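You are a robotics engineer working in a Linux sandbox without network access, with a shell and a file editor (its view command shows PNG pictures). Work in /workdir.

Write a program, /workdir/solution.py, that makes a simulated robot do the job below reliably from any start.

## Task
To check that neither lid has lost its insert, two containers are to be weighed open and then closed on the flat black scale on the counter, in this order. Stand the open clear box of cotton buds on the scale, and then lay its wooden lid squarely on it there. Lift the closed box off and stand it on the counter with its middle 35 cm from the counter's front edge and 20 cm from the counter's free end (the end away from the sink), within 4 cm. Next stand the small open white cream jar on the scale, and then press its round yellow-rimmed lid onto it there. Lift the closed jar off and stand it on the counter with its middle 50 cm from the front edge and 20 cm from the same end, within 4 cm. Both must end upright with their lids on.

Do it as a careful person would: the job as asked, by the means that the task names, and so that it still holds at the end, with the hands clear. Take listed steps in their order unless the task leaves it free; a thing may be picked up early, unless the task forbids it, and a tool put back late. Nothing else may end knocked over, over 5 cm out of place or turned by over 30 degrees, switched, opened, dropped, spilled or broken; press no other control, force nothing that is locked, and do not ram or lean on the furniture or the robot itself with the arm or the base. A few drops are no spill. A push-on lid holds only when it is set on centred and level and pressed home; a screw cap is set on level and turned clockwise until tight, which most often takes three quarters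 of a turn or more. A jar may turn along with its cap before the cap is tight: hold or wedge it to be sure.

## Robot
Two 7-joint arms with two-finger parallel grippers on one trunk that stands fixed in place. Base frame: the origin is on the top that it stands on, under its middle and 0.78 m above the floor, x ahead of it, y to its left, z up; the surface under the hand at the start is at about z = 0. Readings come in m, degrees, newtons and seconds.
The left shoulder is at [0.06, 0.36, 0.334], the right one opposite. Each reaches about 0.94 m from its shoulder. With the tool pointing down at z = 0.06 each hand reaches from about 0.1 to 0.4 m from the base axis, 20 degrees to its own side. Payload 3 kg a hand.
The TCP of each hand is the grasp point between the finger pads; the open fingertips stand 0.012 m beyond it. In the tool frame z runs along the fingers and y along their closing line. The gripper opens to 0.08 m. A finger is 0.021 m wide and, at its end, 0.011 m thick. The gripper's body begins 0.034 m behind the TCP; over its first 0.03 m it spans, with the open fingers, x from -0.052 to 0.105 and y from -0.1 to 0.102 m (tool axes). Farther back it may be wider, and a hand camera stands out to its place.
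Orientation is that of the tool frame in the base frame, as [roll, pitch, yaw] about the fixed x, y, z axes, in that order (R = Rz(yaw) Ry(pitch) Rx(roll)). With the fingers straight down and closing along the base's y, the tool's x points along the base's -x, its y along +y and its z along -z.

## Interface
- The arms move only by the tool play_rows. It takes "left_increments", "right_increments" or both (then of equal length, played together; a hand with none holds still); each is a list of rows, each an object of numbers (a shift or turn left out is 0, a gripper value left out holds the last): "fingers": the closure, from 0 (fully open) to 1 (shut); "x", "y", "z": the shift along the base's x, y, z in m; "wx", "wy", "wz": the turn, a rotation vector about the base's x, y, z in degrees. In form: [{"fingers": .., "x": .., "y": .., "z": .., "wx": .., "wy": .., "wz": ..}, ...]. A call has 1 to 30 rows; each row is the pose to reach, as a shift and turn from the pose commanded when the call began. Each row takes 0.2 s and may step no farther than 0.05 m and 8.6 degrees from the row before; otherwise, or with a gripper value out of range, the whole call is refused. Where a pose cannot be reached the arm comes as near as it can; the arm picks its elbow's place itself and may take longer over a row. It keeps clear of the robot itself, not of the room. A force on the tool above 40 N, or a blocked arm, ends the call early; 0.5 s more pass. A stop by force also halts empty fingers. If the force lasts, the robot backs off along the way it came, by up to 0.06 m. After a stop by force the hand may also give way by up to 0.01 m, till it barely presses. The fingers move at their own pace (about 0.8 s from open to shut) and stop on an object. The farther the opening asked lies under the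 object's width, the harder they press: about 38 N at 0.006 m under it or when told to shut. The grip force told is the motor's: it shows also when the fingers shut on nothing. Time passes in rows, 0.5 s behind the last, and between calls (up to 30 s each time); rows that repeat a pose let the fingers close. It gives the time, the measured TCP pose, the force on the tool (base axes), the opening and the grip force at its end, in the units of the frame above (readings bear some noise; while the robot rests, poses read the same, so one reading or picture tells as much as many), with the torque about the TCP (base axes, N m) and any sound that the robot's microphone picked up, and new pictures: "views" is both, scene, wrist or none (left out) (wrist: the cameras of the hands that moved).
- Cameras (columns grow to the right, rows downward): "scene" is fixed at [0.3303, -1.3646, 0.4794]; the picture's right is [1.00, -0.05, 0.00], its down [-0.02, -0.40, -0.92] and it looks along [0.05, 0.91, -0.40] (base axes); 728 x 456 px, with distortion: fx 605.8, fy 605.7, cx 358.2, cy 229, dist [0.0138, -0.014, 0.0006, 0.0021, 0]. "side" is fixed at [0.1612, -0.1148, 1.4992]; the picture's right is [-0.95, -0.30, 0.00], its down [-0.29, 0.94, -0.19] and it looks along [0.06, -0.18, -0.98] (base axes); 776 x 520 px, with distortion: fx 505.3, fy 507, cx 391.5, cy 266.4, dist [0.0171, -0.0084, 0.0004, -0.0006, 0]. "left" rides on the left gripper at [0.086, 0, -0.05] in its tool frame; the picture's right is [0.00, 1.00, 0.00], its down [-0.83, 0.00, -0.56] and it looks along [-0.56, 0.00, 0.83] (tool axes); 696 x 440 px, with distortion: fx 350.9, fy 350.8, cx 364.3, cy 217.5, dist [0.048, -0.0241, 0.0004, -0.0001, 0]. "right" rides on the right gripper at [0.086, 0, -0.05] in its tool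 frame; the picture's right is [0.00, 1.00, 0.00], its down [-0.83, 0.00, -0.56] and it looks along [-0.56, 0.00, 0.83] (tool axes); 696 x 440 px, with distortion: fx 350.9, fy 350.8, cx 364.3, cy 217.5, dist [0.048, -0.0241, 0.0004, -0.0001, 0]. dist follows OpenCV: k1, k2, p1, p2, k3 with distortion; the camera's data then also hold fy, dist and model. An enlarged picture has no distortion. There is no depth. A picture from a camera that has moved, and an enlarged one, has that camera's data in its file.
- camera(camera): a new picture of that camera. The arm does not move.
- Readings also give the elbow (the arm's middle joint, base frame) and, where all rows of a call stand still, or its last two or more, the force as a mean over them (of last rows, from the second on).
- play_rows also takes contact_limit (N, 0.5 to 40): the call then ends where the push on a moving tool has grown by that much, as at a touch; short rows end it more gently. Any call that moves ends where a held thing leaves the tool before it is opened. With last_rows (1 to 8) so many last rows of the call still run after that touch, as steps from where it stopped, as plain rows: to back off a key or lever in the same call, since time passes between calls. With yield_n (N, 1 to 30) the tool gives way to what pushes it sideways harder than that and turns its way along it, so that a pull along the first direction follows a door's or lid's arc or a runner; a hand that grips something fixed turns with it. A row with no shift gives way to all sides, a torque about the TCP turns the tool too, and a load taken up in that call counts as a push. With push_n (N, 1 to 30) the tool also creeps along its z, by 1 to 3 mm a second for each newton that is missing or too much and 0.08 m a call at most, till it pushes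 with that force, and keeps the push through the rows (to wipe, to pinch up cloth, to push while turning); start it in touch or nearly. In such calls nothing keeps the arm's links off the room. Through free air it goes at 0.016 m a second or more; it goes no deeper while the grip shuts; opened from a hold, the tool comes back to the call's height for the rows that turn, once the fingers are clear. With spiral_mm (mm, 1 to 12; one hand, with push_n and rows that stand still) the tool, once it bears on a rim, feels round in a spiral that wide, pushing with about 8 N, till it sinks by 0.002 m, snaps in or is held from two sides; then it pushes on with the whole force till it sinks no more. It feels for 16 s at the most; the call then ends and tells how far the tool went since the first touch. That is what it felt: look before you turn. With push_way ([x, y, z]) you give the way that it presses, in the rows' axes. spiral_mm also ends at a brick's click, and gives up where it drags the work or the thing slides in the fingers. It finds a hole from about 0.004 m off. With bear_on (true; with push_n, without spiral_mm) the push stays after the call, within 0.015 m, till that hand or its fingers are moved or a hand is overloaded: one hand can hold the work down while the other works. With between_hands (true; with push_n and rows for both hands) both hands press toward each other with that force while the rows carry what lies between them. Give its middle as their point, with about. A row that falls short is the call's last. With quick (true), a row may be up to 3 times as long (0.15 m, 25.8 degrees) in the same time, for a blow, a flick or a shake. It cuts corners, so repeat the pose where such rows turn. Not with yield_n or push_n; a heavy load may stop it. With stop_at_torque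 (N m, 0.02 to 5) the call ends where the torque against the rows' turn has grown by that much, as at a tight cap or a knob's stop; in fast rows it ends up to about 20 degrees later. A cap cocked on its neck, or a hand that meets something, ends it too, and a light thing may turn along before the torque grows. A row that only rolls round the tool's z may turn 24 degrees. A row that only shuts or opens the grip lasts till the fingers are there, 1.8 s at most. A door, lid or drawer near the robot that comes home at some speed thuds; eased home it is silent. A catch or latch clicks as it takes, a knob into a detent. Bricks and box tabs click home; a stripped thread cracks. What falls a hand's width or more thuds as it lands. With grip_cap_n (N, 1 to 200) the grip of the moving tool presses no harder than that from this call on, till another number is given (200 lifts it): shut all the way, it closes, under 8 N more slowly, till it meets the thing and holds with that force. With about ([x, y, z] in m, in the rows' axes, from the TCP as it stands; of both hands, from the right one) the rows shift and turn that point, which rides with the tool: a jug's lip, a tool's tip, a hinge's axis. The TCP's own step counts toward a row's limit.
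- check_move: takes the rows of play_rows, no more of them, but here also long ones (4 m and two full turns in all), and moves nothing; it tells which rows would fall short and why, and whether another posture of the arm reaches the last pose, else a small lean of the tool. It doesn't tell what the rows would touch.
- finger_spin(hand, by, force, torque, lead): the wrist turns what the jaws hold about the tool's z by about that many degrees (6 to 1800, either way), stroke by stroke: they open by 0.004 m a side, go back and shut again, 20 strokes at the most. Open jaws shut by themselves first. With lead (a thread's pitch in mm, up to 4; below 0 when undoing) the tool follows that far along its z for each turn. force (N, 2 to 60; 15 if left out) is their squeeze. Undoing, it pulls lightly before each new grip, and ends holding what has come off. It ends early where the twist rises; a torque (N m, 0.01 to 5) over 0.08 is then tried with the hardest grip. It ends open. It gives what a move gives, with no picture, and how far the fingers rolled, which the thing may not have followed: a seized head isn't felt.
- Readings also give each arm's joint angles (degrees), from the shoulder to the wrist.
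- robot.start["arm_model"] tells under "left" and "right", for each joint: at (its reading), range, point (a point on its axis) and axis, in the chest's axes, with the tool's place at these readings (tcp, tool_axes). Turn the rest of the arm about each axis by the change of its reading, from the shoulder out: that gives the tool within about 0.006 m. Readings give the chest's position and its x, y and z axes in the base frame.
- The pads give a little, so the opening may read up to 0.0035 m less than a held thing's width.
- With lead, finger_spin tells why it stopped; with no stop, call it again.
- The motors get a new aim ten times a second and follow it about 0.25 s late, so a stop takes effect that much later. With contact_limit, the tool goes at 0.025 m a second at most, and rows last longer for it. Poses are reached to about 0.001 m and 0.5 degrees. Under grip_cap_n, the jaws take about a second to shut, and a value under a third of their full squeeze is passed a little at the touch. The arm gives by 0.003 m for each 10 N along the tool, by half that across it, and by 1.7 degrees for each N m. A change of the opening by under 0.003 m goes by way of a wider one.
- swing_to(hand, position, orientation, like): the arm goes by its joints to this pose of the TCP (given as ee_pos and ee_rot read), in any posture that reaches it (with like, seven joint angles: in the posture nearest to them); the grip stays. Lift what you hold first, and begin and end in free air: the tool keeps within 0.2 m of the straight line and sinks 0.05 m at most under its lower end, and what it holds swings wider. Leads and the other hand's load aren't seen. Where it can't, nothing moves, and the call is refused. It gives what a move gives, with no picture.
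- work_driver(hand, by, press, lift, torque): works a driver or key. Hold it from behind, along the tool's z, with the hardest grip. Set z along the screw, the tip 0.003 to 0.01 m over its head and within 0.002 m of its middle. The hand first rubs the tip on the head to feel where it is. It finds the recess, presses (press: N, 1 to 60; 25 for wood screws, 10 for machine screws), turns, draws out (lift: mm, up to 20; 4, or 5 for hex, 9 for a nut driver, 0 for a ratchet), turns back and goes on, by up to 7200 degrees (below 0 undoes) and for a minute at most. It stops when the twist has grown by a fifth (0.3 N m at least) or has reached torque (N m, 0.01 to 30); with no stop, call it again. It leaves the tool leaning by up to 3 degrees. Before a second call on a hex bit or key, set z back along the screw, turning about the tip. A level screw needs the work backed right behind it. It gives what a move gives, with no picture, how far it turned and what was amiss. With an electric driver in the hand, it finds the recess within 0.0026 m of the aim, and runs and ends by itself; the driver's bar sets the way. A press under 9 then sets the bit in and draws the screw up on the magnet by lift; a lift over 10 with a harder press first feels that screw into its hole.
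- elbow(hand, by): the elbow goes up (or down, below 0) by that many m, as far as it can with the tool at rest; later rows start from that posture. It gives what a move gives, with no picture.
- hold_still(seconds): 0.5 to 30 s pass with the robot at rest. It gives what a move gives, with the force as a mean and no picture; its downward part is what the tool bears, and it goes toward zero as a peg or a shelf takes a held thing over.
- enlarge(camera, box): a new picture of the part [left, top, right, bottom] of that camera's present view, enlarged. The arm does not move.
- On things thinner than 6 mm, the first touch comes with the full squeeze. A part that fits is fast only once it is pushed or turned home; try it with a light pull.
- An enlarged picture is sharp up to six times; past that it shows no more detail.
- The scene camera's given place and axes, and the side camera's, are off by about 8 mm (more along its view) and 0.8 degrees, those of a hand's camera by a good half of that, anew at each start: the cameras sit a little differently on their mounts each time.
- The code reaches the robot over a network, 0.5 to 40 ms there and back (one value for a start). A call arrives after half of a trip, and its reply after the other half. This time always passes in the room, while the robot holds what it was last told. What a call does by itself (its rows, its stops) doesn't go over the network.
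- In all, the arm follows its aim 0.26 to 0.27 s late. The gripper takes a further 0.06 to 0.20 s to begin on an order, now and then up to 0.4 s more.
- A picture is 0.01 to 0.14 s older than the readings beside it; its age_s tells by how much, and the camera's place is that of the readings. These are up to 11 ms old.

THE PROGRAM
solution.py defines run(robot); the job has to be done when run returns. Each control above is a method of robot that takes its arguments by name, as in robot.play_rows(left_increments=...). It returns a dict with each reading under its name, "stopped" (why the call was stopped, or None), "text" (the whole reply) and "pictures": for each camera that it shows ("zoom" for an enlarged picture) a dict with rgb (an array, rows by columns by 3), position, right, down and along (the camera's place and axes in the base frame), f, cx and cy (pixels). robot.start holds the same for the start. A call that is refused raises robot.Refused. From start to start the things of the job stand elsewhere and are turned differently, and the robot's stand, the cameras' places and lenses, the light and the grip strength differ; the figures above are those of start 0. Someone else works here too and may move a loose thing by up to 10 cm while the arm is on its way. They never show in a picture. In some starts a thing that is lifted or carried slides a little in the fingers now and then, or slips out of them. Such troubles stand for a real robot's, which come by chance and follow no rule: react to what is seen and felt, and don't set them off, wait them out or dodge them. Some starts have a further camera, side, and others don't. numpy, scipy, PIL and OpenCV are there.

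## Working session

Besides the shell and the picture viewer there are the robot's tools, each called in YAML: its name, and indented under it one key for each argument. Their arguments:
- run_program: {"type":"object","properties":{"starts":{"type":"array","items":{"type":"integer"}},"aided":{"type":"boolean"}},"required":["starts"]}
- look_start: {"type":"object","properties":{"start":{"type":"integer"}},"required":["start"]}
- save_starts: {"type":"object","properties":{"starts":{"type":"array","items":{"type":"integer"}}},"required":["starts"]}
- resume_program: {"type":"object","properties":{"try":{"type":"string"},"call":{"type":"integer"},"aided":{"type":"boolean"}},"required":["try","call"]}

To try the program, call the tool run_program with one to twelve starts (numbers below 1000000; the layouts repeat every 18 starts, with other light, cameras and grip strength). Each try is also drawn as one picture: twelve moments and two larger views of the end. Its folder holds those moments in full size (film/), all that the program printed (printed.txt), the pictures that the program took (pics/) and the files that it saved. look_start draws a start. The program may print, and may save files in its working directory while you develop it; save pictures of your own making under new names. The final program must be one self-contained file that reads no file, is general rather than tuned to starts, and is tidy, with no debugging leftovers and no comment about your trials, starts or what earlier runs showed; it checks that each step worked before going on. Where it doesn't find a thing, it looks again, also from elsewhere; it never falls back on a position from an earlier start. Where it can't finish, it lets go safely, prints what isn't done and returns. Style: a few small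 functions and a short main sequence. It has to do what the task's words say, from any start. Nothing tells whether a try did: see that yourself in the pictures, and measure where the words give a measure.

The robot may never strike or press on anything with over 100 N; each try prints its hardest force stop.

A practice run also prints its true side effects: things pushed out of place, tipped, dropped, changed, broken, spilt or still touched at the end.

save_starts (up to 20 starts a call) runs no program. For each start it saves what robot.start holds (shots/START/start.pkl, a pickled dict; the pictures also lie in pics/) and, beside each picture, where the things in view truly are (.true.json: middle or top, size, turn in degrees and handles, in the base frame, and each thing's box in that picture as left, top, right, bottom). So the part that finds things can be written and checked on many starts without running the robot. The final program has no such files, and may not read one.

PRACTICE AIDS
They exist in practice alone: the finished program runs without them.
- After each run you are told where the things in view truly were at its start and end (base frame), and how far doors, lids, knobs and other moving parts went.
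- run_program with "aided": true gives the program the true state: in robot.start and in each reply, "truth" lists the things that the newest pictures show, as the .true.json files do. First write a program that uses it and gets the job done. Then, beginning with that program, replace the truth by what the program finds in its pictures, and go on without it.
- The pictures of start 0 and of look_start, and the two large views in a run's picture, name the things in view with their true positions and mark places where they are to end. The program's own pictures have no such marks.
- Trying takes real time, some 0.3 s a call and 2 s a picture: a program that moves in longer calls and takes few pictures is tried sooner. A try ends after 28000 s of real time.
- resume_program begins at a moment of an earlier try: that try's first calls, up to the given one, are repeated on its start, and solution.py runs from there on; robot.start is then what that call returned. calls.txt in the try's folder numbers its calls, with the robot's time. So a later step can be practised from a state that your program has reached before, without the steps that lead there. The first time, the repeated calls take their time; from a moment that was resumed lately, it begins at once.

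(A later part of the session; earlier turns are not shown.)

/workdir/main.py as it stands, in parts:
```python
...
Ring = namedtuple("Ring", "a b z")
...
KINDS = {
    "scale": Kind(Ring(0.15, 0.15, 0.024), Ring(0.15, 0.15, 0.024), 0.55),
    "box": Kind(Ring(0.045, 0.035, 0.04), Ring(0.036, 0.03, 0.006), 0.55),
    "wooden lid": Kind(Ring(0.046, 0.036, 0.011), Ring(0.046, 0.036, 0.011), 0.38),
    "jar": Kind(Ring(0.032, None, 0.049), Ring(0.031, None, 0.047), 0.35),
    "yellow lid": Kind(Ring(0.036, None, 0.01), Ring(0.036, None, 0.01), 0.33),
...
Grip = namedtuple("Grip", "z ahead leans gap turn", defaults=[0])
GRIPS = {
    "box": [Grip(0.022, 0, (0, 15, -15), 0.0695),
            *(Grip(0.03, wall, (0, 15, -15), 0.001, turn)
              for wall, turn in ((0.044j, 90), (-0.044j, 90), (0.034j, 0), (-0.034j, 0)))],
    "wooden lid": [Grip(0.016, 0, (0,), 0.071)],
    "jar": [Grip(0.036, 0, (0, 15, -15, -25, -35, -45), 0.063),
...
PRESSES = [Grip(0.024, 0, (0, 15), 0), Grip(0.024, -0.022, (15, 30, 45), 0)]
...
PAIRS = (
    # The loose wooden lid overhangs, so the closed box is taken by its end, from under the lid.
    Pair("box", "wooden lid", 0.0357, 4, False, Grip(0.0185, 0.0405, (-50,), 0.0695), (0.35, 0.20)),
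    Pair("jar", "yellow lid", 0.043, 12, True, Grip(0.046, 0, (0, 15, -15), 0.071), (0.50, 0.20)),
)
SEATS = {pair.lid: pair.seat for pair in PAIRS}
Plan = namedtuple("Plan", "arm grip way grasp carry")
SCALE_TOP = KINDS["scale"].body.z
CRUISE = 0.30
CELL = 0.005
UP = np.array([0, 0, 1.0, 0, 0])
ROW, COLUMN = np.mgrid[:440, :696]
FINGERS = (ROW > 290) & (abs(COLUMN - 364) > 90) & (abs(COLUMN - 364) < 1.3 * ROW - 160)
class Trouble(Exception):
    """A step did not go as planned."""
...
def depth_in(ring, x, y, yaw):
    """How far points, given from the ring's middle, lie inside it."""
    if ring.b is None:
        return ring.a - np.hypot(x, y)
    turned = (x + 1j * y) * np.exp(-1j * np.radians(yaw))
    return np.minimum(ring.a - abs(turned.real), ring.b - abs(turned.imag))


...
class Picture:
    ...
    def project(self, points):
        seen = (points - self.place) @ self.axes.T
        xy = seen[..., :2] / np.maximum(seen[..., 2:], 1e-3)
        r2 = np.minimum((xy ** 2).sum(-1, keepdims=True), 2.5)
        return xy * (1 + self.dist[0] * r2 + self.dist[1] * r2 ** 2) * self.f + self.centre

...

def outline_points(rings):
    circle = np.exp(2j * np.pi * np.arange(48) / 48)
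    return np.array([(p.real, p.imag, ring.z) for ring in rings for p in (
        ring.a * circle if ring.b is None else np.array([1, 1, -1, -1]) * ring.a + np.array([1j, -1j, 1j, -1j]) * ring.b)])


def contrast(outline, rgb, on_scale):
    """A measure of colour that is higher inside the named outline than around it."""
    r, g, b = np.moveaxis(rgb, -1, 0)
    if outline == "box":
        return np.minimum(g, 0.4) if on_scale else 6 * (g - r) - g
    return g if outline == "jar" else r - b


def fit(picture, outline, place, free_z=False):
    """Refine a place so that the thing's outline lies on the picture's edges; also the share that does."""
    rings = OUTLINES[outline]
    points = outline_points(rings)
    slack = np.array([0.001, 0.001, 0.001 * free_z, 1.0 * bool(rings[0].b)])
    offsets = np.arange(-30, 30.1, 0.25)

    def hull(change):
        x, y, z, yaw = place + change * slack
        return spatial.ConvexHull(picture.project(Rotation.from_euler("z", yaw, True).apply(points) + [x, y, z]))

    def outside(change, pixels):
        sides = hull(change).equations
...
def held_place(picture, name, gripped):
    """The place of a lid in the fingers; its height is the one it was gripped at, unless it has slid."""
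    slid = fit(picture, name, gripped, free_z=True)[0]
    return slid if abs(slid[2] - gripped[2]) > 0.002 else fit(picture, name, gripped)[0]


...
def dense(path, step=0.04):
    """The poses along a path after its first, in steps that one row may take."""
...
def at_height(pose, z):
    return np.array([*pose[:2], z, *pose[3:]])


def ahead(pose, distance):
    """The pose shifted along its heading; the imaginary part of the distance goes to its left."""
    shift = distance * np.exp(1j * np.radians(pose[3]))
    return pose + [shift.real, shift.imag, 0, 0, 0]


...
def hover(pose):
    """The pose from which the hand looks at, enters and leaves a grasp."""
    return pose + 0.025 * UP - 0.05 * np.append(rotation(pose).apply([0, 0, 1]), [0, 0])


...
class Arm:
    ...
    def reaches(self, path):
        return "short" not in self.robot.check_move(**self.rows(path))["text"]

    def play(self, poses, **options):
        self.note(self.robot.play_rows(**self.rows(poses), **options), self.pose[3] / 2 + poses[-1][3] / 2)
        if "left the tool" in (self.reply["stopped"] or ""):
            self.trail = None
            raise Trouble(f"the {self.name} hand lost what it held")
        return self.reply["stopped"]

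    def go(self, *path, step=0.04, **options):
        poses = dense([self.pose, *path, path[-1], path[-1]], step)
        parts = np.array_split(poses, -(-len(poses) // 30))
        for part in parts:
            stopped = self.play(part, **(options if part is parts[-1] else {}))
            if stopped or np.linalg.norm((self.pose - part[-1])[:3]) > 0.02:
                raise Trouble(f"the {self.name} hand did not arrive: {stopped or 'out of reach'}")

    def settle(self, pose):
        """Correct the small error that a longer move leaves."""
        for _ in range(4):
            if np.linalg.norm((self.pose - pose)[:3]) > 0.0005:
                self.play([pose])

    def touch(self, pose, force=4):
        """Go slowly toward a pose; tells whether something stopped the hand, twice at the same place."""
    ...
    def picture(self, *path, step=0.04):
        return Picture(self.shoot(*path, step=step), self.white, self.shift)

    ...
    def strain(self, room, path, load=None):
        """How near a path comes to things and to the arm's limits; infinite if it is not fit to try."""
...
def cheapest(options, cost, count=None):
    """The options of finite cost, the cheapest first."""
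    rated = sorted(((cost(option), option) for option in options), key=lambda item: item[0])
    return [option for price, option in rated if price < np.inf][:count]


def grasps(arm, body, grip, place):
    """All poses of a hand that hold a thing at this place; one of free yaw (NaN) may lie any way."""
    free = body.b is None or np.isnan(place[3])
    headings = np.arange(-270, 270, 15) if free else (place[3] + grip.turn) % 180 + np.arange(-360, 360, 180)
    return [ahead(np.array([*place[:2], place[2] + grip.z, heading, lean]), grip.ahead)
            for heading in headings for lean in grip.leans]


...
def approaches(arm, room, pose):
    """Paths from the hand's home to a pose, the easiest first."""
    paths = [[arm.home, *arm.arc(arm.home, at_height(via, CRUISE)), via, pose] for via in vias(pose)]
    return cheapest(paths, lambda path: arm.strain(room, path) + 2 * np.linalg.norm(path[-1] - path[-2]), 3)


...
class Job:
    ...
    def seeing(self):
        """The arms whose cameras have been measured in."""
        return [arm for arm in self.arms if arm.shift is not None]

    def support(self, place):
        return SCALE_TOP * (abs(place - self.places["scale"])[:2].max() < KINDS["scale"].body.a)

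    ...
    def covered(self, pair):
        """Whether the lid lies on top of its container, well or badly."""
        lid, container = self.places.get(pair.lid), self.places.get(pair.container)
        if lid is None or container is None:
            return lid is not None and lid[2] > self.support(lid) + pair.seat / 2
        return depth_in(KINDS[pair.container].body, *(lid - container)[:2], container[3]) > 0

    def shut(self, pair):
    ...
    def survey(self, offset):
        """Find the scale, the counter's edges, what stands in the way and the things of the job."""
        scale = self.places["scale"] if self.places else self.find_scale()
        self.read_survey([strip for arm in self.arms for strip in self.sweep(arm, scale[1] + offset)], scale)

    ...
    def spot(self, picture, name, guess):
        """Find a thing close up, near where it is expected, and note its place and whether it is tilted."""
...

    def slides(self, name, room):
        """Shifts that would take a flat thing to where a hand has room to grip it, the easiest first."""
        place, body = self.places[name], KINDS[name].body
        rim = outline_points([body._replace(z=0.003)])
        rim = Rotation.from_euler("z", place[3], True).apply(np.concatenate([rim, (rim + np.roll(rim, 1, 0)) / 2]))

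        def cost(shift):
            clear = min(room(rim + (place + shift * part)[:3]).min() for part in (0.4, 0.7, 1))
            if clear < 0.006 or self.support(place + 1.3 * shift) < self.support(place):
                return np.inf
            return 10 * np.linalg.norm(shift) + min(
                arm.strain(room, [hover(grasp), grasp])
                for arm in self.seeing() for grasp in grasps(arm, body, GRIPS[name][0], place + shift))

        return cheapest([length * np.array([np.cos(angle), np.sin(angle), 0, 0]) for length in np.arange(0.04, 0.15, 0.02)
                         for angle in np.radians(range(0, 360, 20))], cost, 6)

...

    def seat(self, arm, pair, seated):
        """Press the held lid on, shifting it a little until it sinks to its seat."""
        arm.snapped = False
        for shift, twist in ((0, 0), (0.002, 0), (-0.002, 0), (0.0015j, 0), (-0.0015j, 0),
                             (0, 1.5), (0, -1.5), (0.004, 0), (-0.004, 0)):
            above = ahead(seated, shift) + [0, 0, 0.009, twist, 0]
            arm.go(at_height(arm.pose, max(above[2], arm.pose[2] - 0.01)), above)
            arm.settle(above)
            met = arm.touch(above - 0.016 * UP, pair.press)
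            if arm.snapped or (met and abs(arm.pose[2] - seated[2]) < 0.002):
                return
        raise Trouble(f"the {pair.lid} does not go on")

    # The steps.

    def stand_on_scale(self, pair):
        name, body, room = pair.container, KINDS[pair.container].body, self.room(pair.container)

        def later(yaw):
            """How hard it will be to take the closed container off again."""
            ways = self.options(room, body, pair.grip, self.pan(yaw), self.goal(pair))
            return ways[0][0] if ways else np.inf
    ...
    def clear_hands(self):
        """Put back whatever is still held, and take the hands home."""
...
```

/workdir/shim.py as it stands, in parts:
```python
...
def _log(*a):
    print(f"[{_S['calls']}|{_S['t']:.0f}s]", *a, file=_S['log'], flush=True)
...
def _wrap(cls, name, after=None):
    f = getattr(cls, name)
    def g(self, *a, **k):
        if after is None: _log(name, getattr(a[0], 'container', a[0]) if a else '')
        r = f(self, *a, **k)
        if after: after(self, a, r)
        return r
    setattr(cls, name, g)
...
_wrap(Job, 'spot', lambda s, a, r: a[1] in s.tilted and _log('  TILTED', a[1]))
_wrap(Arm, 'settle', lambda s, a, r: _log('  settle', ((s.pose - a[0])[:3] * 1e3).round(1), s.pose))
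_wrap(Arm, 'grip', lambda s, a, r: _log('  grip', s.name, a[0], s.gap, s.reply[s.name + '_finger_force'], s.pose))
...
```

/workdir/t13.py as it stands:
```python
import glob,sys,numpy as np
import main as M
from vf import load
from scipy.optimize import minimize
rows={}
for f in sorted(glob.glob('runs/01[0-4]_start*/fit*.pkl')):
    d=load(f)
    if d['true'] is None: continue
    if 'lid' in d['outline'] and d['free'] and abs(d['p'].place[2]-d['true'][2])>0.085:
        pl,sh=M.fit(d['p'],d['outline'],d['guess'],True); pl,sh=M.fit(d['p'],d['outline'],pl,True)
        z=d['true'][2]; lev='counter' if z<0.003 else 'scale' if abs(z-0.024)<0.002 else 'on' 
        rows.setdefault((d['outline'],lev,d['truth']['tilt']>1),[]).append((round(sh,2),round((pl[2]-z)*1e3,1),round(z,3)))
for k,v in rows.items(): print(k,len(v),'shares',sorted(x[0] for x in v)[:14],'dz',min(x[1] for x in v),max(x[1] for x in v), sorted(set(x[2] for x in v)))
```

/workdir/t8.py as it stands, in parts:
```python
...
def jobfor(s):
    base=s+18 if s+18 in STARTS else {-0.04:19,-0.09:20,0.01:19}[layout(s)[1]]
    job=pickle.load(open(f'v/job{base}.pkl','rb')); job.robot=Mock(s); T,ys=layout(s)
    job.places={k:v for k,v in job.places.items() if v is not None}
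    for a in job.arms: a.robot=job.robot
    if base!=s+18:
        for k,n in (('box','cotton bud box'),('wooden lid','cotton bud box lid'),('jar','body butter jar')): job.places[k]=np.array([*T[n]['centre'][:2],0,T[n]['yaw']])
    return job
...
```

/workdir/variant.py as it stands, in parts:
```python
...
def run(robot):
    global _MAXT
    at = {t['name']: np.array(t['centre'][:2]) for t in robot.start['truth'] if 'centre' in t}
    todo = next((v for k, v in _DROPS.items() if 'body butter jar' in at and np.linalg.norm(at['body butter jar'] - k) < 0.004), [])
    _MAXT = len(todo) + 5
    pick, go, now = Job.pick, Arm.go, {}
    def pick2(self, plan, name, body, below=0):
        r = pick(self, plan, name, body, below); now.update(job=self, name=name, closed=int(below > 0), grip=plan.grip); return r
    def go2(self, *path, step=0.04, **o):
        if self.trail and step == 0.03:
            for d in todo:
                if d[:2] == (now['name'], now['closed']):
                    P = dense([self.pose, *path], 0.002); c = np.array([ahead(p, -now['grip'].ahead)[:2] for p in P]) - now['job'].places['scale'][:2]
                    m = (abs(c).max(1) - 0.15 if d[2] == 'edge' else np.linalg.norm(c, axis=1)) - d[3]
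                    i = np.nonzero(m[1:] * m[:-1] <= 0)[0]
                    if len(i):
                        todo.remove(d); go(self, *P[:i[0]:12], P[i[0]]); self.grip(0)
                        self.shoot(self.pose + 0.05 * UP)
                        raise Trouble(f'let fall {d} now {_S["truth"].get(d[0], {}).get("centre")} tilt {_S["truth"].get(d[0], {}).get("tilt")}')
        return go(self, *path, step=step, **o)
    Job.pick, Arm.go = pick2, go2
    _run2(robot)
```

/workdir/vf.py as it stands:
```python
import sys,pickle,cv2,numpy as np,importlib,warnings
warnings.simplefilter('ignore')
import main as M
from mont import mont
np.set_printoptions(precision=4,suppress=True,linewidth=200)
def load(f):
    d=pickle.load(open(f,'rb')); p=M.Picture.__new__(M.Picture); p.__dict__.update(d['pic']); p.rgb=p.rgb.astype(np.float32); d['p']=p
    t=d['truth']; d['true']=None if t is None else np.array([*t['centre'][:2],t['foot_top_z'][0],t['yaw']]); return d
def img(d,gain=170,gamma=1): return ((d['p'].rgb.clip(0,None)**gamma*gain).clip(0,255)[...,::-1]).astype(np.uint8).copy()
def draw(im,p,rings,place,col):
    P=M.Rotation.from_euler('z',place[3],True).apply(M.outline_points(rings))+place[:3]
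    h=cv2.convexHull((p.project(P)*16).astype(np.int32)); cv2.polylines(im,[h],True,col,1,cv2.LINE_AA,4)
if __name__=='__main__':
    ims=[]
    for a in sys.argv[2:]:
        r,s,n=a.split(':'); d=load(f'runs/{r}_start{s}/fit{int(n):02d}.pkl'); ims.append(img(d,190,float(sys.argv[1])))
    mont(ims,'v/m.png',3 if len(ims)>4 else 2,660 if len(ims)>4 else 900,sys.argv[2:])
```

```bash
cd /workdir; python - <<'E'
import glob,re,numpy as np
out={}
for f in sorted(glob.glob('runs/01[2-5]_start*/log.txt')):
    L=[l for l in open(f) if ' fit ' in l and 'lid' in l]
    for a,b in zip(L,L[1:]):
        pa,pb=[[float(x) for x in re.search(r'lid \[(.*?)\]',l)[1].split()] for l in (a,b)]
        if a.split('|')[0]==b.split('|')[0] and pb[2]>0.078 and 'err' in b:
            out.setdefault(a.split()[3],[]).append((round((pa[2]-pb[2])*1e3,1),float(re.search(r'err \[(.*?)\]',b)[1].split()[2])))
for k,v in out.items(): print(k,v)
E
python - <<'E'
s=open('/workdir/main.py').read()
def rep(a,b,n=1):
    global s
    assert s.count(a)==n,(s.count(a),a)
    s=s.replace(a,b)
rep('abs(slid[2] - gripped[2]) > 0.002','abs(slid[2] - gripped[2]) > 0.0012')
s=s.replace('grasps(arm, ','grasps(')
rep('''def contrast(outline''','''def rim_points(body, place):
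    """Points all round a thing, just above its underside."""
    corners = Rotation.from_euler("z", place[3], True).apply(outline_points([body._replace(z=0.003)]))
    return place[:3] + np.concatenate([corners, (corners + np.roll(corners, 2, 0)) / 2, (corners + corners[::-1]) / 2])


def contrast(outline''')
rep('''container[3]) > 0
''','''container[3]) > -0.01
''')
a=s.index('    def slides(self'); b=s.index('    def seat(self')
s=s[:a]+'''    def stroke(self, room, grip, place, slide):
        """An arm, its way and a pose at a place, from which the fingertips can slide on so far; or None."""
        poses = product(self.seeing(), grasps(Ring(0, None, 0), grip, place))
        for arm, pose in cheapest(poses, lambda c: c[0].strain(room, [hover(c[1]), c[1], c[1] + slide]), 10):
            for way in approaches(arm, room, hover(pose)):
                if arm.reaches([*way[1:], pose, pose + slide]):
                    return arm, way[1:], pose
        return None

    def slides(self, name, room):
        """Shifts that would take a flat thing to where a hand has room to grip it, the easiest first."""
        place, body = self.places[name], KINDS[name].body

        def cost(shift):
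            clear = min(room(rim_points(body, place + shift * part)).min() for part in (0.4, 0.7, 1))
            if clear < 0.006 or self.support(place + 1.3 * shift) < self.support(place):
                return np.inf
            return 10 * np.linalg.norm(shift) + min(
                arm.strain(room, [hover(grasp), grasp])
                for arm in self.seeing() for grasp in grasps(body, GRIPS[name][0], place + shift))

        return cheapest([length * way for length in np.arange(0.04, 0.15, 0.02) for way in COMPASS], cost, 6)

    def drag(self, name):
        """Slide a lid out of a tight spot, under the shut fingertips."""
        room, before = self.room(name), self.places[name]
        before[2] = self.support(before)
        for shift, grip in product(self.slides(name, room), PRESSES):
            slide = np.append(shift, 0)
            if found := self.stroke(room, grip, before + 0.006 * shift / np.linalg.norm(shift), slide):
                break
        else:
            raise Trouble(f"no hand can take the {name}")
        arm, way, press = found
        moved = (self.spot(arm.picture(*way), name, before) - before)[:2]
        if np.linalg.norm(moved) > 0.02:
            return
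        press[:2] += moved
        arm.grip(1)
        arm.go(press + 0.03 * UP)
        if not arm.touch(press - 0.006 * UP):
            raise Trouble(f"the {name} was not under the fingers")
        arm.play(dense([arm.pose, arm.pose + slide], 0.006), push_n=4, push_way=[0, 0, -1])
        arm.go(hover(press + slide))
        arm.grip(0)
        self.spot(arm.picture(arm.pose), name, before + shift)

    def level_out(self, name, prop):
        """If a fallen thing leans on the prop's edge, nudge it off with the shut fingertips."""
        place, body, edge = self.places[name], KINDS[name].body, KINDS[prop].body

        def depth(points):
            return depth_in(edge, *(points[..., :2] - self.places[prop][:2]).T, self.places[prop][3]).max()

        if depth(place) > (0 if prop == "scale" else -0.01) or depth(rim_points(body, place)) < -0.004:
            return
        away = min(COMPASS, key=lambda way: depth(place + 0.05 * way))
        start = at_height(place - 0.075 * away, self.places[prop][2] + edge.z)
        slide = np.append(away, 0) * (0.085 + depth(place))
        if found := self.stroke(self.room(name), NUDGE, start, slide):
            arm, way, pose = found
            arm.go(*way)
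            arm.grip(1)
            arm.touch(pose)
            arm.touch(arm.pose + slide, 8)
            arm.go(hover(arm.pose))
            arm.grip(0)
            raise Trouble(f"the {name} was nudged off the {prop}")

'''+s[b:]
rep('''Plan = namedtuple(''','''NUDGE = Grip(0.016, 0, (0,), 0)
Plan = namedtuple(''')
rep('''ROW, COLUMN =''','''COMPASS = [np.array([np.cos(angle), np.sin(angle), 0, 0]) for angle in np.radians(range(0, 360, 15))]
ROW, COLUMN =''')
a=s.index('    def seat(self'); b=s.index('    # The steps.')
s=s[:a]+'''    def seat(self, arm, pair, seated):
        """Press the held lid on, shifting it a little until it snaps, or sinks from the rim to its seat."""
        arm.snapped, rim = False, 0
        for shift, twist in ((0, 0), (0.002, 0), (-0.002, 0), (0.0015j, 0), (-0.0015j, 0),
                             (0, 1.5), (0, -1.5), (0.004, 0), (-0.004, 0), (0, 0)):
            above = ahead(seated, shift) + [0, 0, 0.011, twist, 0]
            arm.go(at_height(arm.pose, max(above[2], arm.pose[2] - 0.01)), above)
            arm.settle(above)
            met = arm.touch(above - 0.018 * UP, pair.press)
            rim = max(rim, arm.pose[2])
            if arm.snapped or (met and seated[2] - 0.003 < arm.pose[2] < max(seated[2] + 0.002, rim - 0.0035)):
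                return
        raise Trouble(f"the {pair.lid} does not go on")

'''+s[b:]
open('/workdir/main.py','w').write(s)
E
grep -n "def work" -A16 main.py
```

```text
wooden [(-0.6, 0.5), (-0.3, 1.1), (0.0, -0.1), (-0.1, 0.4), (0.1, -0.0), (-0.1, -0.6), (-0.2, 0.9), (0.0, -0.6), (-0.1, -0.4), (-1.9, 2.9), (0.5, 0.3), (0.1, 1.0), (-0.5, 0.2)]
yellow [(0.3, 0.4), (-0.1, 0.0), (-1.8, 0.8), (-0.7, 0.2), (-0.2, 0.5), (0.6, 0.3), (0.4, 0.0), (0.1, -0.2), (-0.1, 0.0)]
883:    def work(self, offset):
884-        """Look over the counter and do what is left to do; True if nothing was."""
885-        self.clear_hands()
886-        self.survey(offset)
887-        todo = [pair for pair in PAIRS if not self.done(pair)]
888-        for pair in todo:
889-            for _ in range(10):
890-                if not self.done(pair):
891-                    self.next_step(pair)
892-                    self.clear_hands()
893-            if not self.done(pair):
894-                raise Trouble(f"the {pair.container} does not stay as it is put")
895-        return not todo
896-
897-
898-def run(robot):
899-    warnings.simplefilter("ignore")
```

```bash
cd /workdir; python - <<'E'
s=open('/workdir/main.py').read()
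def rep(a,b,n=1):
    global s
    assert s.count(a)==n,(s.count(a),a)
    s=s.replace(a,b)
a=s.index('    def level_out(self'); b=s.index('    def seat(self')
s=s[:a]+'''    def nudge_off(self, name, prop):
        """Push a fallen thing off the prop's edge with the shut fingertips; False if it doesn't lean there."""
        place, body, edge = self.places[name], KINDS[name].body, KINDS[prop].body

        def depth(points):
            return depth_in(edge, *(points[..., :2] - self.places[prop][:2]).T, self.places[prop][3]).max()

        if depth(place) > (0 if prop == "scale" else -0.01) or depth(rim_points(body, place)) < -0.004:
            return False
        away = min(COMPASS, key=lambda way: depth(place + 0.05 * way))
        slide = np.append(away, 0) * (0.085 + depth(place))
        found = self.stroke(self.room(name), NUDGE, at_height(place - 0.075 * away, self.places[prop][2] + edge.z), slide)
        if found:
            arm, way, pose = found
            arm.go(*way)
            arm.grip(1)
            arm.touch(pose)
            arm.touch(arm.pose + slide, 8)
            self.clear_hands()
        return bool(found)

'''+s[b:]
rep('''        self.survey(offset)
        todo =''','''        self.survey(offset)
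        if any(self.nudge_off(name, prop) for name, prop in PROPS if {name, prop} <= set(self.places)):
            self.survey(offset)
        todo =''')
rep('''SEATS = {pair.lid: pair.seat for pair in PAIRS}
''','''SEATS = {pair.lid: pair.seat for pair in PAIRS}
# What a thing may come to lean on when it slips from the fingers.
PROPS = [(name, "scale") for name in GRIPS] + [(pair.lid, pair.container) for pair in PAIRS]
''')
open('/workdir/main.py','w').write(s)
s=open('/workdir/shim.py').read()
rep("_wrap(Arm, 'settle'","_wrap(Job, 'nudge_off', lambda s, a, r: r and _log('nudged', a))\n_wrap(Arm, 'settle'")
open('/workdir/shim.py','w').write(s)
E
sed -i 's/    _MAXT = len(todo) + 5/    _MAXT = len(todo) + 4/; s/(0.111, -0.226): .*/(0.111, -0.226): [("yellow lid", 1, "edge", 0.02)],/; s/(0.173, 0.153): .*/(0.173, 0.153): [("box", 0, "edge", 0.012), ("jar", 0, "edge", 0.028)],/' variant.py; cat main.py shim.py variant.py > solution.py; python -c "import solution"; sed -n 1,10p variant.py; cat t8.py | head -40
```

```text
_run2 = run
_DROPS = {(0.265, 0.18): [('wooden lid', 0, 'edge', 0.015), ('wooden lid', 0, 'mid', 0.062), ('yellow lid', 0, 'edge', 0.012), ('yellow lid', 0, 'mid', 0.05)],
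          (0.213, 0.217): [('yellow lid', 0, 'edge', 0.022), ('wooden lid', 0, 'mid', 0.05), ('wooden lid', 0, 'edge', 0.03), ('yellow lid', 0, 'mid', 0.04)],
          (0.173, 0.153): [("box", 0, "edge", 0.012), ("jar", 0, "edge", 0.028)],
          (0.159, 0.174): [('wooden lid', 1, 'edge', 0.012), ('yellow lid', 1, 'edge', 0.01)],
          (0.111, -0.226): [("yellow lid", 1, "edge", 0.02)],
          (0.174, 0.247): [('box', 0, 'edge', 0.025), ('wooden lid', 1, 'edge', 0.025)]}
def run(robot):
    global _MAXT
from t7 import *
def jobfor(s):
    base=s+18 if s+18 in STARTS else {-0.04:19,-0.09:20,0.01:19}[layout(s)[1]]
    job=pickle.load(open(f'v/job{base}.pkl','rb')); job.robot=Mock(s); T,ys=layout(s)
    job.places={k:v for k,v in job.places.items() if v is not None}
    for a in job.arms: a.robot=job.robot
    if base!=s+18:
        for k,n in (('box','cotton bud box'),('wooden lid','cotton bud box lid'),('jar','body butter jar')): job.places[k]=np.array([*T[n]['centre'][:2],0,T[n]['yaw']])
    return job
def show(n,p,t):
    if p is None: print('  ',n,None); return
    arm,_,way,g,c=p; print('  ',n,arm.name,g,'via',(way[-2]-way[-1])[:2],'lift',round(c[0][2]-g[2],3),(c[1]-c[0])[:2],'end',c[-1][3:],round(time.time()-t,1))
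if __name__=='__main__':
  for s in map(int,sys.argv[1:]):
    job=jobfor(s); print('==',s)
    for pair in PAIRS:
        name=pair.container; body=KINDS[name].body; room=job.room(name); target=job.pan(0); t=time.time()
        if body.b:
            def later(yaw):
                ways = job.options(room, body, pair.grip, job.pan(yaw), job.goal(pair))
                return ways[0][0] if ways else 99
            target[3] = min(range(-90, 90, 15), key=later)
        show(name,job.plan(room,body,GRIPS[name],job.places[name],target),t); job.places[name]=target; t=time.time()
        show(pair.lid,job.plan(job.room(pair.lid),KINDS[pair.lid].body,GRIPS[pair.lid],job.places[pair.lid],target+[0,0,pair.seat+.01,0]),t)
        del job.places[name]; t=time.time()
        show('closed',job.plan(job.room(pair.lid),KINDS[pair.lid].body._replace(z=pair.seat+.011),[pair.grip],target,job.goal(pair)),t)
        job.places[pair.lid]=np.nan_to_num(job.goal(pair)+[0,0,pair.seat,0])
```

```bash
cd /workdir; python - <<'E'
s=open('/workdir/main.py').read()
a=s.index('def outline_points'); b=s.index('def contrast')
s=s[:a]+'''def outline_points(rings, place=(0, 0, 0, 0)):
    """Points all round the rings of a thing at this place."""
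    circle = np.exp(2j * np.pi * np.arange(48) / 48)
    square = np.array([1, 1 + 1j, 1j, -1 + 1j, -1, -1 - 1j, -1j, 1 - 1j])
    points = [(p.real, p.imag, ring.z) for ring in rings
              for p in (ring.a * circle if ring.b is None else ring.a * square.real + 1j * ring.b * square.imag)]
    return Rotation.from_euler("z", place[3], True).apply(points) + place[:3]


'''+s[b:]
def rep(a,b,n=1):
    global s
    assert s.count(a)==n,(s.count(a),a)
    s=s.replace(a,b)
rep('''    points = outline_points(rings)
    slack''','''    slack''')
rep('''        x, y, z, yaw = place + change * slack
        return spatial.ConvexHull(picture.project(Rotation.from_euler("z", yaw, True).apply(points) + [x, y, z]))
''','''        return spatial.ConvexHull(picture.project(outline_points(rings, place + change * slack)))
''')
rep("room(rim_points(body, place + shift * part))","room(outline_points([body._replace(z=0.003)], place + shift * part))")
rep("depth(rim_points(body, place))","depth(outline_points([body], place))")
open('/workdir/main.py','w').write(s)
E
python t13.py | cut -c1-150; python - <<'E'
from t8 import *
job=jobfor(5); job.tilted=set(); job.pressed=set()
print(job.places)
for name,prop,pl,cont in (('wooden lid','scale',[0.444,-0.006,0,0],None),('box','scale',[0.456,0.108,0,0],None),('wooden lid','box',[0.354,-0.05,0.06,-30],[0.27,-0.04,0.024,-30]),('yellow lid','jar',[0.32,-0.06,0.024,0],[0.27,-0.04,0.024,0]),('yellow lid','scale',[0.437,-0.1,0,0],None),('jar','scale',[0.2,0.13,0,0],None)):
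    old=dict(job.places); job.places[name]=np.array(pl,float)
    if cont: job.places[prop]=np.array(cont,float)
    st=job.stroke; job.stroke=lambda *a:(print(name,prop,a[2],a[3],(lambda f:f and (f[0].name,f[2]))(st(*a))))
    job.nudge_off(name,prop); del job.stroke; job.places=old
for s in range(18):
    job=jobfor(s); job.stroke=lambda *a:print('would nudge',s,a[2]); [job.nudge_off(n,p) for n,p in PROPS]
E
```

```text
('wooden lid', 'counter', False) 27 shares [np.float64(0.96), np.float64(0.96), np.float64(0.97), np.float64(0.98), np.float64(0.99), np.float64(0.99)
('wooden lid', 'on', False) 33 shares [np.float64(1.0), np.float64(1.0), np.float64(1.0), np.float64(1.0), np.float64(1.0), np.float64(1.0), np.float6
('yellow lid', 'counter', False) 13 shares [np.float64(0.68), np.float64(0.71), np.float64(0.92), np.float64(0.92), np.float64(0.93), np.float64(0.95)
('yellow lid', 'on', False) 24 shares [np.float64(0.99), np.float64(1.0), np.float64(1.0), np.float64(1.0), np.float64(1.0), np.float64(1.0), np.float
('wooden lid', 'on', True) 4 shares [np.float64(0.42), np.float64(0.57), np.float64(0.69), np.float64(0.78)] dz -0.5 3.5 [np.float64(0.036), np.float6
('yellow lid', 'on', True) 4 shares [np.float64(0.36), np.float64(0.4), np.float64(0.46), np.float64(0.69)] dz 2.2 14.9 [np.float64(0.062), np.float64
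{'scale': array([0.271, 0.008, 0.   , 0.   ]), 'box': array([0.475, 0.16 , 0.   , 0.   ]), 'wooden lid': array([   0.537,    0.054,    0.   , -177.   ]), 'jar': array([   0.265,    0.18 ,    0.   , -133.   ]), 'yellow lid': array([ 0.509, -0.062,  0.   ,  0.   ])}
wooden lid scale [ 0.369 -0.006  0.024  0.   ] [0.062 0.    0.    0.    0.   ] ('left', array([  0.369,  -0.006,   0.04 , -90.   ,   0.   ]))
box scale [0.381 0.108 0.024 0.   ] [0.05 0.   0.   0.   0.  ] ('right', array([  0.381,   0.108,   0.04 , 105.   ,   0.   ]))
wooden lid box [  0.289  -0.012   0.064 -30.   ] [ 0.045 -0.026  0.     0.     0.   ] ('left', array([   0.289,   -0.012,    0.08 , -105.   ,    0.   ]))
yellow lid jar [ 0.248 -0.041  0.073  0.   ] [ 0.061 -0.016  0.     0.     0.   ] ('left', array([   0.248,   -0.041,    0.089, -105.   ,    0.   ]))
yellow lid scale [ 0.362 -0.1    0.024  0.   ] [0.069 0.    0.    0.    0.   ] ('left', array([   0.362,   -0.1  ,    0.04 , -105.   ,    0.   ]))
would nudge 4 [   0.409    0.1      0.024 -100.   ]
would nudge 4 [ 0.198  0.088  0.024 -2.   ]
would nudge 5 [   0.265    0.105    0.024 -133.   ]
```

```bash
cd /workdir; cat main.py shim.py variant.py > solution.py; python -c "import solution"
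```

```text
(no output)
```

run_program:
  starts: [59,51,74,46,61]
  aided: true

```text
start 59: the program ran to its end; ended at 1398 s after 643 calls; force stops 0; side effects: none; picture: runs/016_start59/film.png
truly, at the start (base frame, m): cotton bud box middle [0.475, 0.16, 0.02], turned 0.0 degrees; bathroom scale pan top [0.27, -0.022, 0.024], turned 0.0 degrees; cotton bud box lid middle [0.537, 0.054, 0.006], turned -177.0 degrees; bathroom counter top [0.32, 0.335, 0.0], turned 0.0 degrees; body butter jar middle [0.265, 0.18, 0.025], turned -133.0 degrees; conditioner bottle flip lid middle [0.61, -0.21, 0.2], turned to -0.0 degrees (shut 0.0, open 150.0); lid middle [0.61, 0.26, 0.202], turned -90.0 degrees; conditioner bottle middle [0.61, -0.21, 0.097], turned -90.0 degrees; mouthwash bottle middle [0.61, 0.26, 0.107], turned -90.0 degrees; lid middle [0.51, -0.11, 0.005], turned 0.0 degrees; cotton bud middle [0.477, 0.174, 0.006], turned 0.0 degrees; cotton bud middle [0.475, 0.186, 0.006], turned 0.0 degrees; cotton bud middle [0.475, 0.169, 0.006], turned 0.0 degrees; cotton bud middle [0.473, 0.18, 0.006], turned 0.0 degrees; cotton bud middle [0.477, 0.157, 0.006], turned 0.0 degrees; cotton bud middle [0.473, 0.163, 0.006], turned 0.0 degrees
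truly, at the end (base frame, m): cotton bud box middle [0.287, -0.302, 0.02], turned -30.0 degrees; bathroom scale pan top [0.27, -0.022, 0.024], turned 0.0 degrees; cotton bud box lid middle [0.285, -0.302, 0.042], turned 150.0 degrees; bathroom counter top [0.32, 0.335, 0.0], turned 0.0 degrees; body butter jar middle [0.438, -0.3, 0.025], turned -130.0 degrees; soap pump middle [0.414, 0.47, 0.165], slid to -0.0 (shut 0.0, open 0.016); soap pump collar middle [0.43, 0.47, 0.076], turned 0.0 degrees; lid middle [0.61, 0.26, 0.202], turned -90.0 degrees; conditioner bottle flip lid middle [0.61, -0.21, 0.2], turned to -0.0 degrees (shut 0.0, open 150.0); tilting mirror glass middle [0.6, 0.58, 0.19], turned to 0.0 degrees (shut 0.0, open 40.0); soap dispenser middle [0.43, 0.47, 0.068], turned 0.0 degrees
truly, parts that move: conditioner bottle flip lid turns from 0 (shut) to 150 (open) degrees: -0 at the start, -0 to -0 on the way, -0 at the end; soap pump slides from 0 (shut) to 16 (open) mm: -0 at the start, -0 to -0 on the way, -0 at the end; tilting mirror glass turns from 0 (shut) to 40 (open) degrees: 0 at the start, 0 to 0 on the way, 0 at the end
Looking again: let fall ('wooden lid', 0, 'edge', 0.015) now [0.451, -0.007, 0.019] tilt 19.
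Looking again: let fall ('wooden lid', 0, 'mid', 0.062) now [0.342, -0.052, 0.046] tilt 25.
Looking again: the wooden lid does not go on.
Looking again: let fall ('yellow lid', 0, 'edge', 0.012) now [0.441, -0.101, 0.02] tilt 25.
Looking again: let fall ('yellow lid', 0, 'mid', 0.05) now [0.324, -0.066, 0.053] tilt 46.
Both containers were weighed open and closed, and stand shut at their places.

start 51: the program ran to its end; ended at 1021 s after 472 calls; force stops 0; side effects: none; picture: runs/016_start51/film.png
truly, at the start (base frame, m): cotton bud box middle [0.475, 0.21, 0.02], turned 0.0 degrees; bathroom scale pan top [0.27, 0.028, 0.024], turned 0.0 degrees; cotton bud box lid middle [0.5, 0.054, 0.006], turned -39.0 degrees; bathroom counter top [0.32, 0.385, 0.0], turned 0.0 degrees; body butter jar middle [0.213, 0.217, 0.025], turned 116.0 degrees; lid middle [0.61, 0.31, 0.202], turned -90.0 degrees; conditioner bottle flip lid middle [0.61, -0.16, 0.2], turned to -0.0 degrees (shut 0.0, open 150.0); mouthwash bottle middle [0.61, 0.31, 0.107], turned -90.0 degrees; conditioner bottle middle [0.61, -0.16, 0.097], turned -90.0 degrees; tumbler middle [0.5, 0.4, 0.046], turned -90.0 degrees; soap pump middle [0.414, 0.52, 0.165], slid to -0.0 (shut 0.0, open 0.016); soap pump collar middle [0.43, 0.52, 0.076], turned 0.0 degrees; toothpaste tube middle [0.63, 0.45, 0.083], turned -90.0 degrees; cotton bud middle [0.475, 0.236, 0.006], turned 0.0 degrees; cotton bud middle [0.473, 0.23, 0.006], turned 0.0 degrees; cotton bud middle [0.477, 0.224, 0.006], turned 0.0 degrees
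truly, at the end (base frame, m): cotton bud box middle [0.279, -0.247, 0.02], turned -45.0 degrees; bathroom scale pan top [0.27, 0.028, 0.024], turned 0.0 degrees; cotton bud box lid middle [0.28, -0.247, 0.042], turned -44.0 degrees; bathroom counter top [0.32, 0.385, 0.0], turned 0.0 degrees; body butter jar middle [0.434, -0.248, 0.025], turned 120.0 degrees; soap pump middle [0.414, 0.52, 0.165], slid to -0.0 (shut 0.0, open 0.016); soap pump collar middle [0.43, 0.52, 0.076], turned 0.0 degrees; lid middle [0.61, 0.31, 0.202], turned -90.0 degrees
truly, parts that move: conditioner bottle flip lid turns from 0 (shut) to 150 (open) degrees: -0 at the start, -0 to -0 on the way, -0 at the end; soap pump slides from 0 (shut) to 16 (open) mm: -0 at the start, -0 to -0 on the way, -0 at the end; tilting mirror glass turns from 0 (shut) to 40 (open) degrees: 0 at the start, 0 to 0 on the way, 0 at the end
Looking again: the wooden lid is not in the fingers.
Looking again: let fall ('wooden lid', 0, 'mid', 0.05) now [0.336, -0.004, 0.054] tilt 38.
Looking again: let fall ('yellow lid', 0, 'edge', 0.022) now [0.446, -0.051, 0.018] tilt 23.
Looking again: let fall ('yellow lid', 0, 'mid', 0.04) now [0.313, -0.013, 0.054] tilt 51.
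Both containers were weighed open and closed, and stand shut at their places.

start 74: the program ran to its end; ended at 775 s after 360 calls; force stops 0; side effects: none; picture: runs/016_start74/film.png
truly, at the start (base frame, m): cotton bud box middle [0.475, 0.11, 0.02], turned 0.0 degrees; bathroom scale pan top [0.27, -0.072, 0.024], turned 0.0 degrees; cotton bud box lid middle [0.643, -0.014, 0.006], turned -104.0 degrees; bathroom counter top [0.32, 0.285, 0.0], turned 0.0 degrees; body butter jar middle [0.173, 0.153, 0.025], turned 118.0 degrees; conditioner bottle flip lid middle [0.61, -0.26, 0.2], turned to -0.0 degrees (shut 0.0, open 150.0); lid middle [0.61, 0.21, 0.202], turned -90.0 degrees; conditioner bottle middle [0.61, -0.26, 0.097], turned -90.0 degrees; mouthwash bottle middle [0.61, 0.21, 0.107], turned -90.0 degrees; succulent middle [0.635, -0.46, 0.053], turned -90.0 degrees; toothpaste tube middle [0.63, 0.35, 0.083], turned -90.0 degrees; tumbler middle [0.5, 0.3, 0.046], turned -90.0 degrees; soap pump middle [0.414, 0.42, 0.165], slid to -0.0 (shut 0.0, open 0.016); lid middle [0.51, -0.16, 0.005], turned 0.0 degrees; cotton bud middle [0.475, 0.136, 0.006], turned 0.0 degrees; cotton bud middle [0.477, 0.124, 0.006], turned 0.0 degrees
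truly, at the end (base frame, m): cotton bud box middle [0.284, -0.35, 0.02], turned -60.0 degrees; bathroom scale pan top [0.27, -0.072, 0.024], turned 0.0 degrees; cotton bud box lid middle [0.283, -0.348, 0.042], turned -60.0 degrees; bathroom counter top [0.32, 0.285, 0.0], turned 0.0 degrees; body butter jar middle [0.435, -0.35, 0.025], turned 124.0 degrees; soap pump middle [0.414, 0.42, 0.165], slid to -0.0 (shut 0.0, open 0.016); soap pump collar middle [0.43, 0.42, 0.076], turned 0.0 degrees; conditioner bottle flip lid middle [0.61, -0.26, 0.2], turned to -0.0 degrees (shut 0.0, open 150.0); tilting mirror glass middle [0.6, 0.53, 0.19], turned to 0.0 degrees (shut 0.0, open 40.0); lid middle [0.61, 0.21, 0.202], turned -90.0 degrees; lid middle [0.435, -0.35, 0.048], turned 0.0 degrees; soap dispenser middle [0.43, 0.42, 0.068], turned 0.0 degrees
truly, parts that move: conditioner bottle flip lid turns from 0 (shut) to 150 (open) degrees: -0 at the start, -0 to -0 on the way, -0 at the end; soap pump slides from 0 (shut) to 16 (open) mm: -0 at the start, -0 to -0 on the way, -0 at the end; tilting mirror glass turns from 0 (shut) to 40 (open) degrees: 0 at the start, 0 to 0 on the way, 0 at the end
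Looking again: let fall ('box', 0, 'edge', 0.012) now [0.45, 0.044, 0.034] tilt 20.
Looking again: let fall ('jar', 0, 'edge', 0.028) now [0.218, 0.09, 0.035] tilt 30.
Looking again: a finger met something beside the jar.
Both containers were weighed open and closed, and stand shut at their places.

start 46: the program ran to its end; ended at 508 s after 222 calls; force stops 0; side effects: cotton bud box was dropped, not set down; picture: runs/016_start46/film.png
truly, at the start (base frame, m): cotton bud box middle [0.475, 0.11, 0.02], turned 0.0 degrees; bathroom scale pan top [0.27, -0.072, 0.024], turned 0.0 degrees; cotton bud box lid middle [0.617, -0.058, 0.006], turned 159.0 degrees; bathroom counter top [0.32, 0.285, 0.0], turned 0.0 degrees; body butter jar middle [0.159, 0.174, 0.025], turned -179.0 degrees; lid middle [0.61, 0.21, 0.202], turned -90.0 degrees; conditioner bottle flip lid middle [0.61, -0.26, 0.2], turned to -0.0 degrees (shut 0.0, open 150.0); conditioner bottle middle [0.61, -0.26, 0.097], turned -90.0 degrees; mouthwash bottle middle [0.61, 0.21, 0.107], turned -90.0 degrees; toothpaste tube middle [0.63, 0.35, 0.083], turned -90.0 degrees; tumbler middle [0.5, 0.3, 0.046], turned -90.0 degrees; lid middle [0.51, -0.16, 0.005], turned 0.0 degrees; cotton bud middle [0.475, 0.136, 0.006], turned 0.0 degrees; soap pump middle [0.414, 0.42, 0.165], slid to -0.0 (shut 0.0, open 0.016); cotton bud middle [0.473, 0.13, 0.006], turned 0.0 degrees; cotton bud middle [0.477, 0.124, 0.006], turned 0.0 degrees
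truly, at the end (base frame, m): cotton bud box middle [0.305, -0.277, 0.031], turned 0.0 degrees; bathroom scale pan top [0.27, -0.072, 0.024], turned 0.0 degrees; cotton bud box lid middle [0.307, -0.286, 0.051], turned -180.0 degrees; bathroom counter top [0.32, 0.285, 0.0], turned 0.0 degrees; body butter jar middle [0.159, 0.174, 0.025], turned -179.0 degrees; soap pump middle [0.414, 0.42, 0.165], slid to -0.0 (shut 0.0, open 0.016); soap pump collar middle [0.43, 0.42, 0.076], turned 0.0 degrees; conditioner bottle flip lid middle [0.61, -0.26, 0.2], turned to -0.0 degrees (shut 0.0, open 150.0); lid middle [0.61, 0.21, 0.202], turned -90.0 degrees; soap dispenser middle [0.43, 0.42, 0.068], turned 0.0 degrees
truly, parts that move: conditioner bottle flip lid turns from 0 (shut) to 150 (open) degrees: -0 at the start, -0 to -0 on the way, -0 at the end; soap pump slides from 0 (shut) to 16 (open) mm: -0 at the start, -0 to -0 on the way, -0 at the end; tilting mirror glass turns from 0 (shut) to 40 (open) degrees: 0 at the start, 0 to 0 on the way, 0 at the end
Looking again: let fall ('wooden lid', 1, 'edge', 0.012) now [0.307, -0.286, 0.051] tilt 21.
Looking again: no hand has a free way to move the wooden lid.
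Looking again: no hand has a free way to move the wooden lid.
Looking again: no hand has a free way to move the wooden lid.
Looking again: no hand has a free way to move the wooden lid.
Looking again: no hand has a free way to move the wooden lid.
CRASH ')
                         ^^^^^^^^^^^^^^^^^^^^^^^^^^^^^^^^^^^^^^^
RuntimeError: too many troubles

start 61: the program ran to its end; ended at 738 s after 321 calls; force stops 0; side effects: none; picture: runs/016_start61/film.png
truly, at the start (base frame, m): cotton bud box middle [0.475, 0.21, 0.02], turned 0.0 degrees; bathroom scale pan top [0.27, 0.028, 0.024], turned 0.0 degrees; cotton bud box lid middle [0.599, 0.141, 0.006], turned -51.0 degrees; bathroom counter top [0.32, 0.385, 0.0], turned 0.0 degrees; body butter jar middle [0.174, 0.247, 0.025], turned -142.0 degrees; conditioner bottle flip lid middle [0.61, -0.16, 0.2], turned to -0.0 degrees (shut 0.0, open 150.0); lid middle [0.61, 0.31, 0.202], turned -90.0 degrees; conditioner bottle middle [0.61, -0.16, 0.097], turned -90.0 degrees; mouthwash bottle middle [0.61, 0.31, 0.107], turned -90.0 degrees; toothpaste tube middle [0.63, 0.45, 0.083], turned -90.0 degrees; soap pump middle [0.414, 0.52, 0.165], slid to -0.0 (shut 0.0, open 0.016); tumbler middle [0.5, 0.4, 0.046], turned -90.0 degrees; tilting mirror glass middle [0.6, 0.63, 0.19], turned to 0.0 degrees (shut 0.0, open 40.0); soap pump collar middle [0.43, 0.52, 0.076], turned 0.0 degrees; lid middle [0.51, -0.06, 0.005], turned 0.0 degrees; succulent middle [0.635, -0.36, 0.053], turned -90.0 degrees
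truly, at the end (base frame, m): cotton bud box middle [0.29, -0.197, 0.02], turned -15.0 degrees; bathroom scale pan top [0.27, 0.028, 0.024], turned 0.0 degrees; cotton bud box lid middle [0.291, -0.199, 0.042], turned -15.0 degrees; bathroom counter top [0.32, 0.385, 0.0], turned 0.0 degrees; body butter jar middle [0.174, 0.247, 0.025], turned -142.0 degrees; soap pump middle [0.414, 0.52, 0.165], slid to -0.0 (shut 0.0, open 0.016); lid middle [0.61, 0.31, 0.202], turned -90.0 degrees; soap pump collar middle [0.43, 0.52, 0.076], turned 0.0 degrees
truly, parts that move: conditioner bottle flip lid turns from 0 (shut) to 150 (open) degrees: -0 at the start, -0 to -0 on the way, -0 at the end; soap pump slides from 0 (shut) to 16 (open) mm: -0 at the start, -0 to -0 on the way, -0 at the end; tilting mirror glass turns from 0 (shut) to 40 (open) degrees: 0 at the start, 0 to 0 on the way, 0 at the end
Looking again: let fall ('box', 0, 'edge', 0.025) now [0.457, 0.165, 0.033] tilt 18.
Looking again: let fall ('wooden lid', 1, 'edge', 0.025) now [0.305, -0.179, 0.055] tilt 19.
Looking again: no hand has a free way to move the wooden lid.
Looking again: no hand has a free way to move the wooden lid.
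Looking again: no hand has a free way to move the wooden lid.
Looking again: no hand has a free way to move the wooden lid.
CRASH ')
                         ^^^^^^^^^^^^^^^^^^^^^^^^^^^^^^^^^^^^^^^
RuntimeError: too many troubles
```

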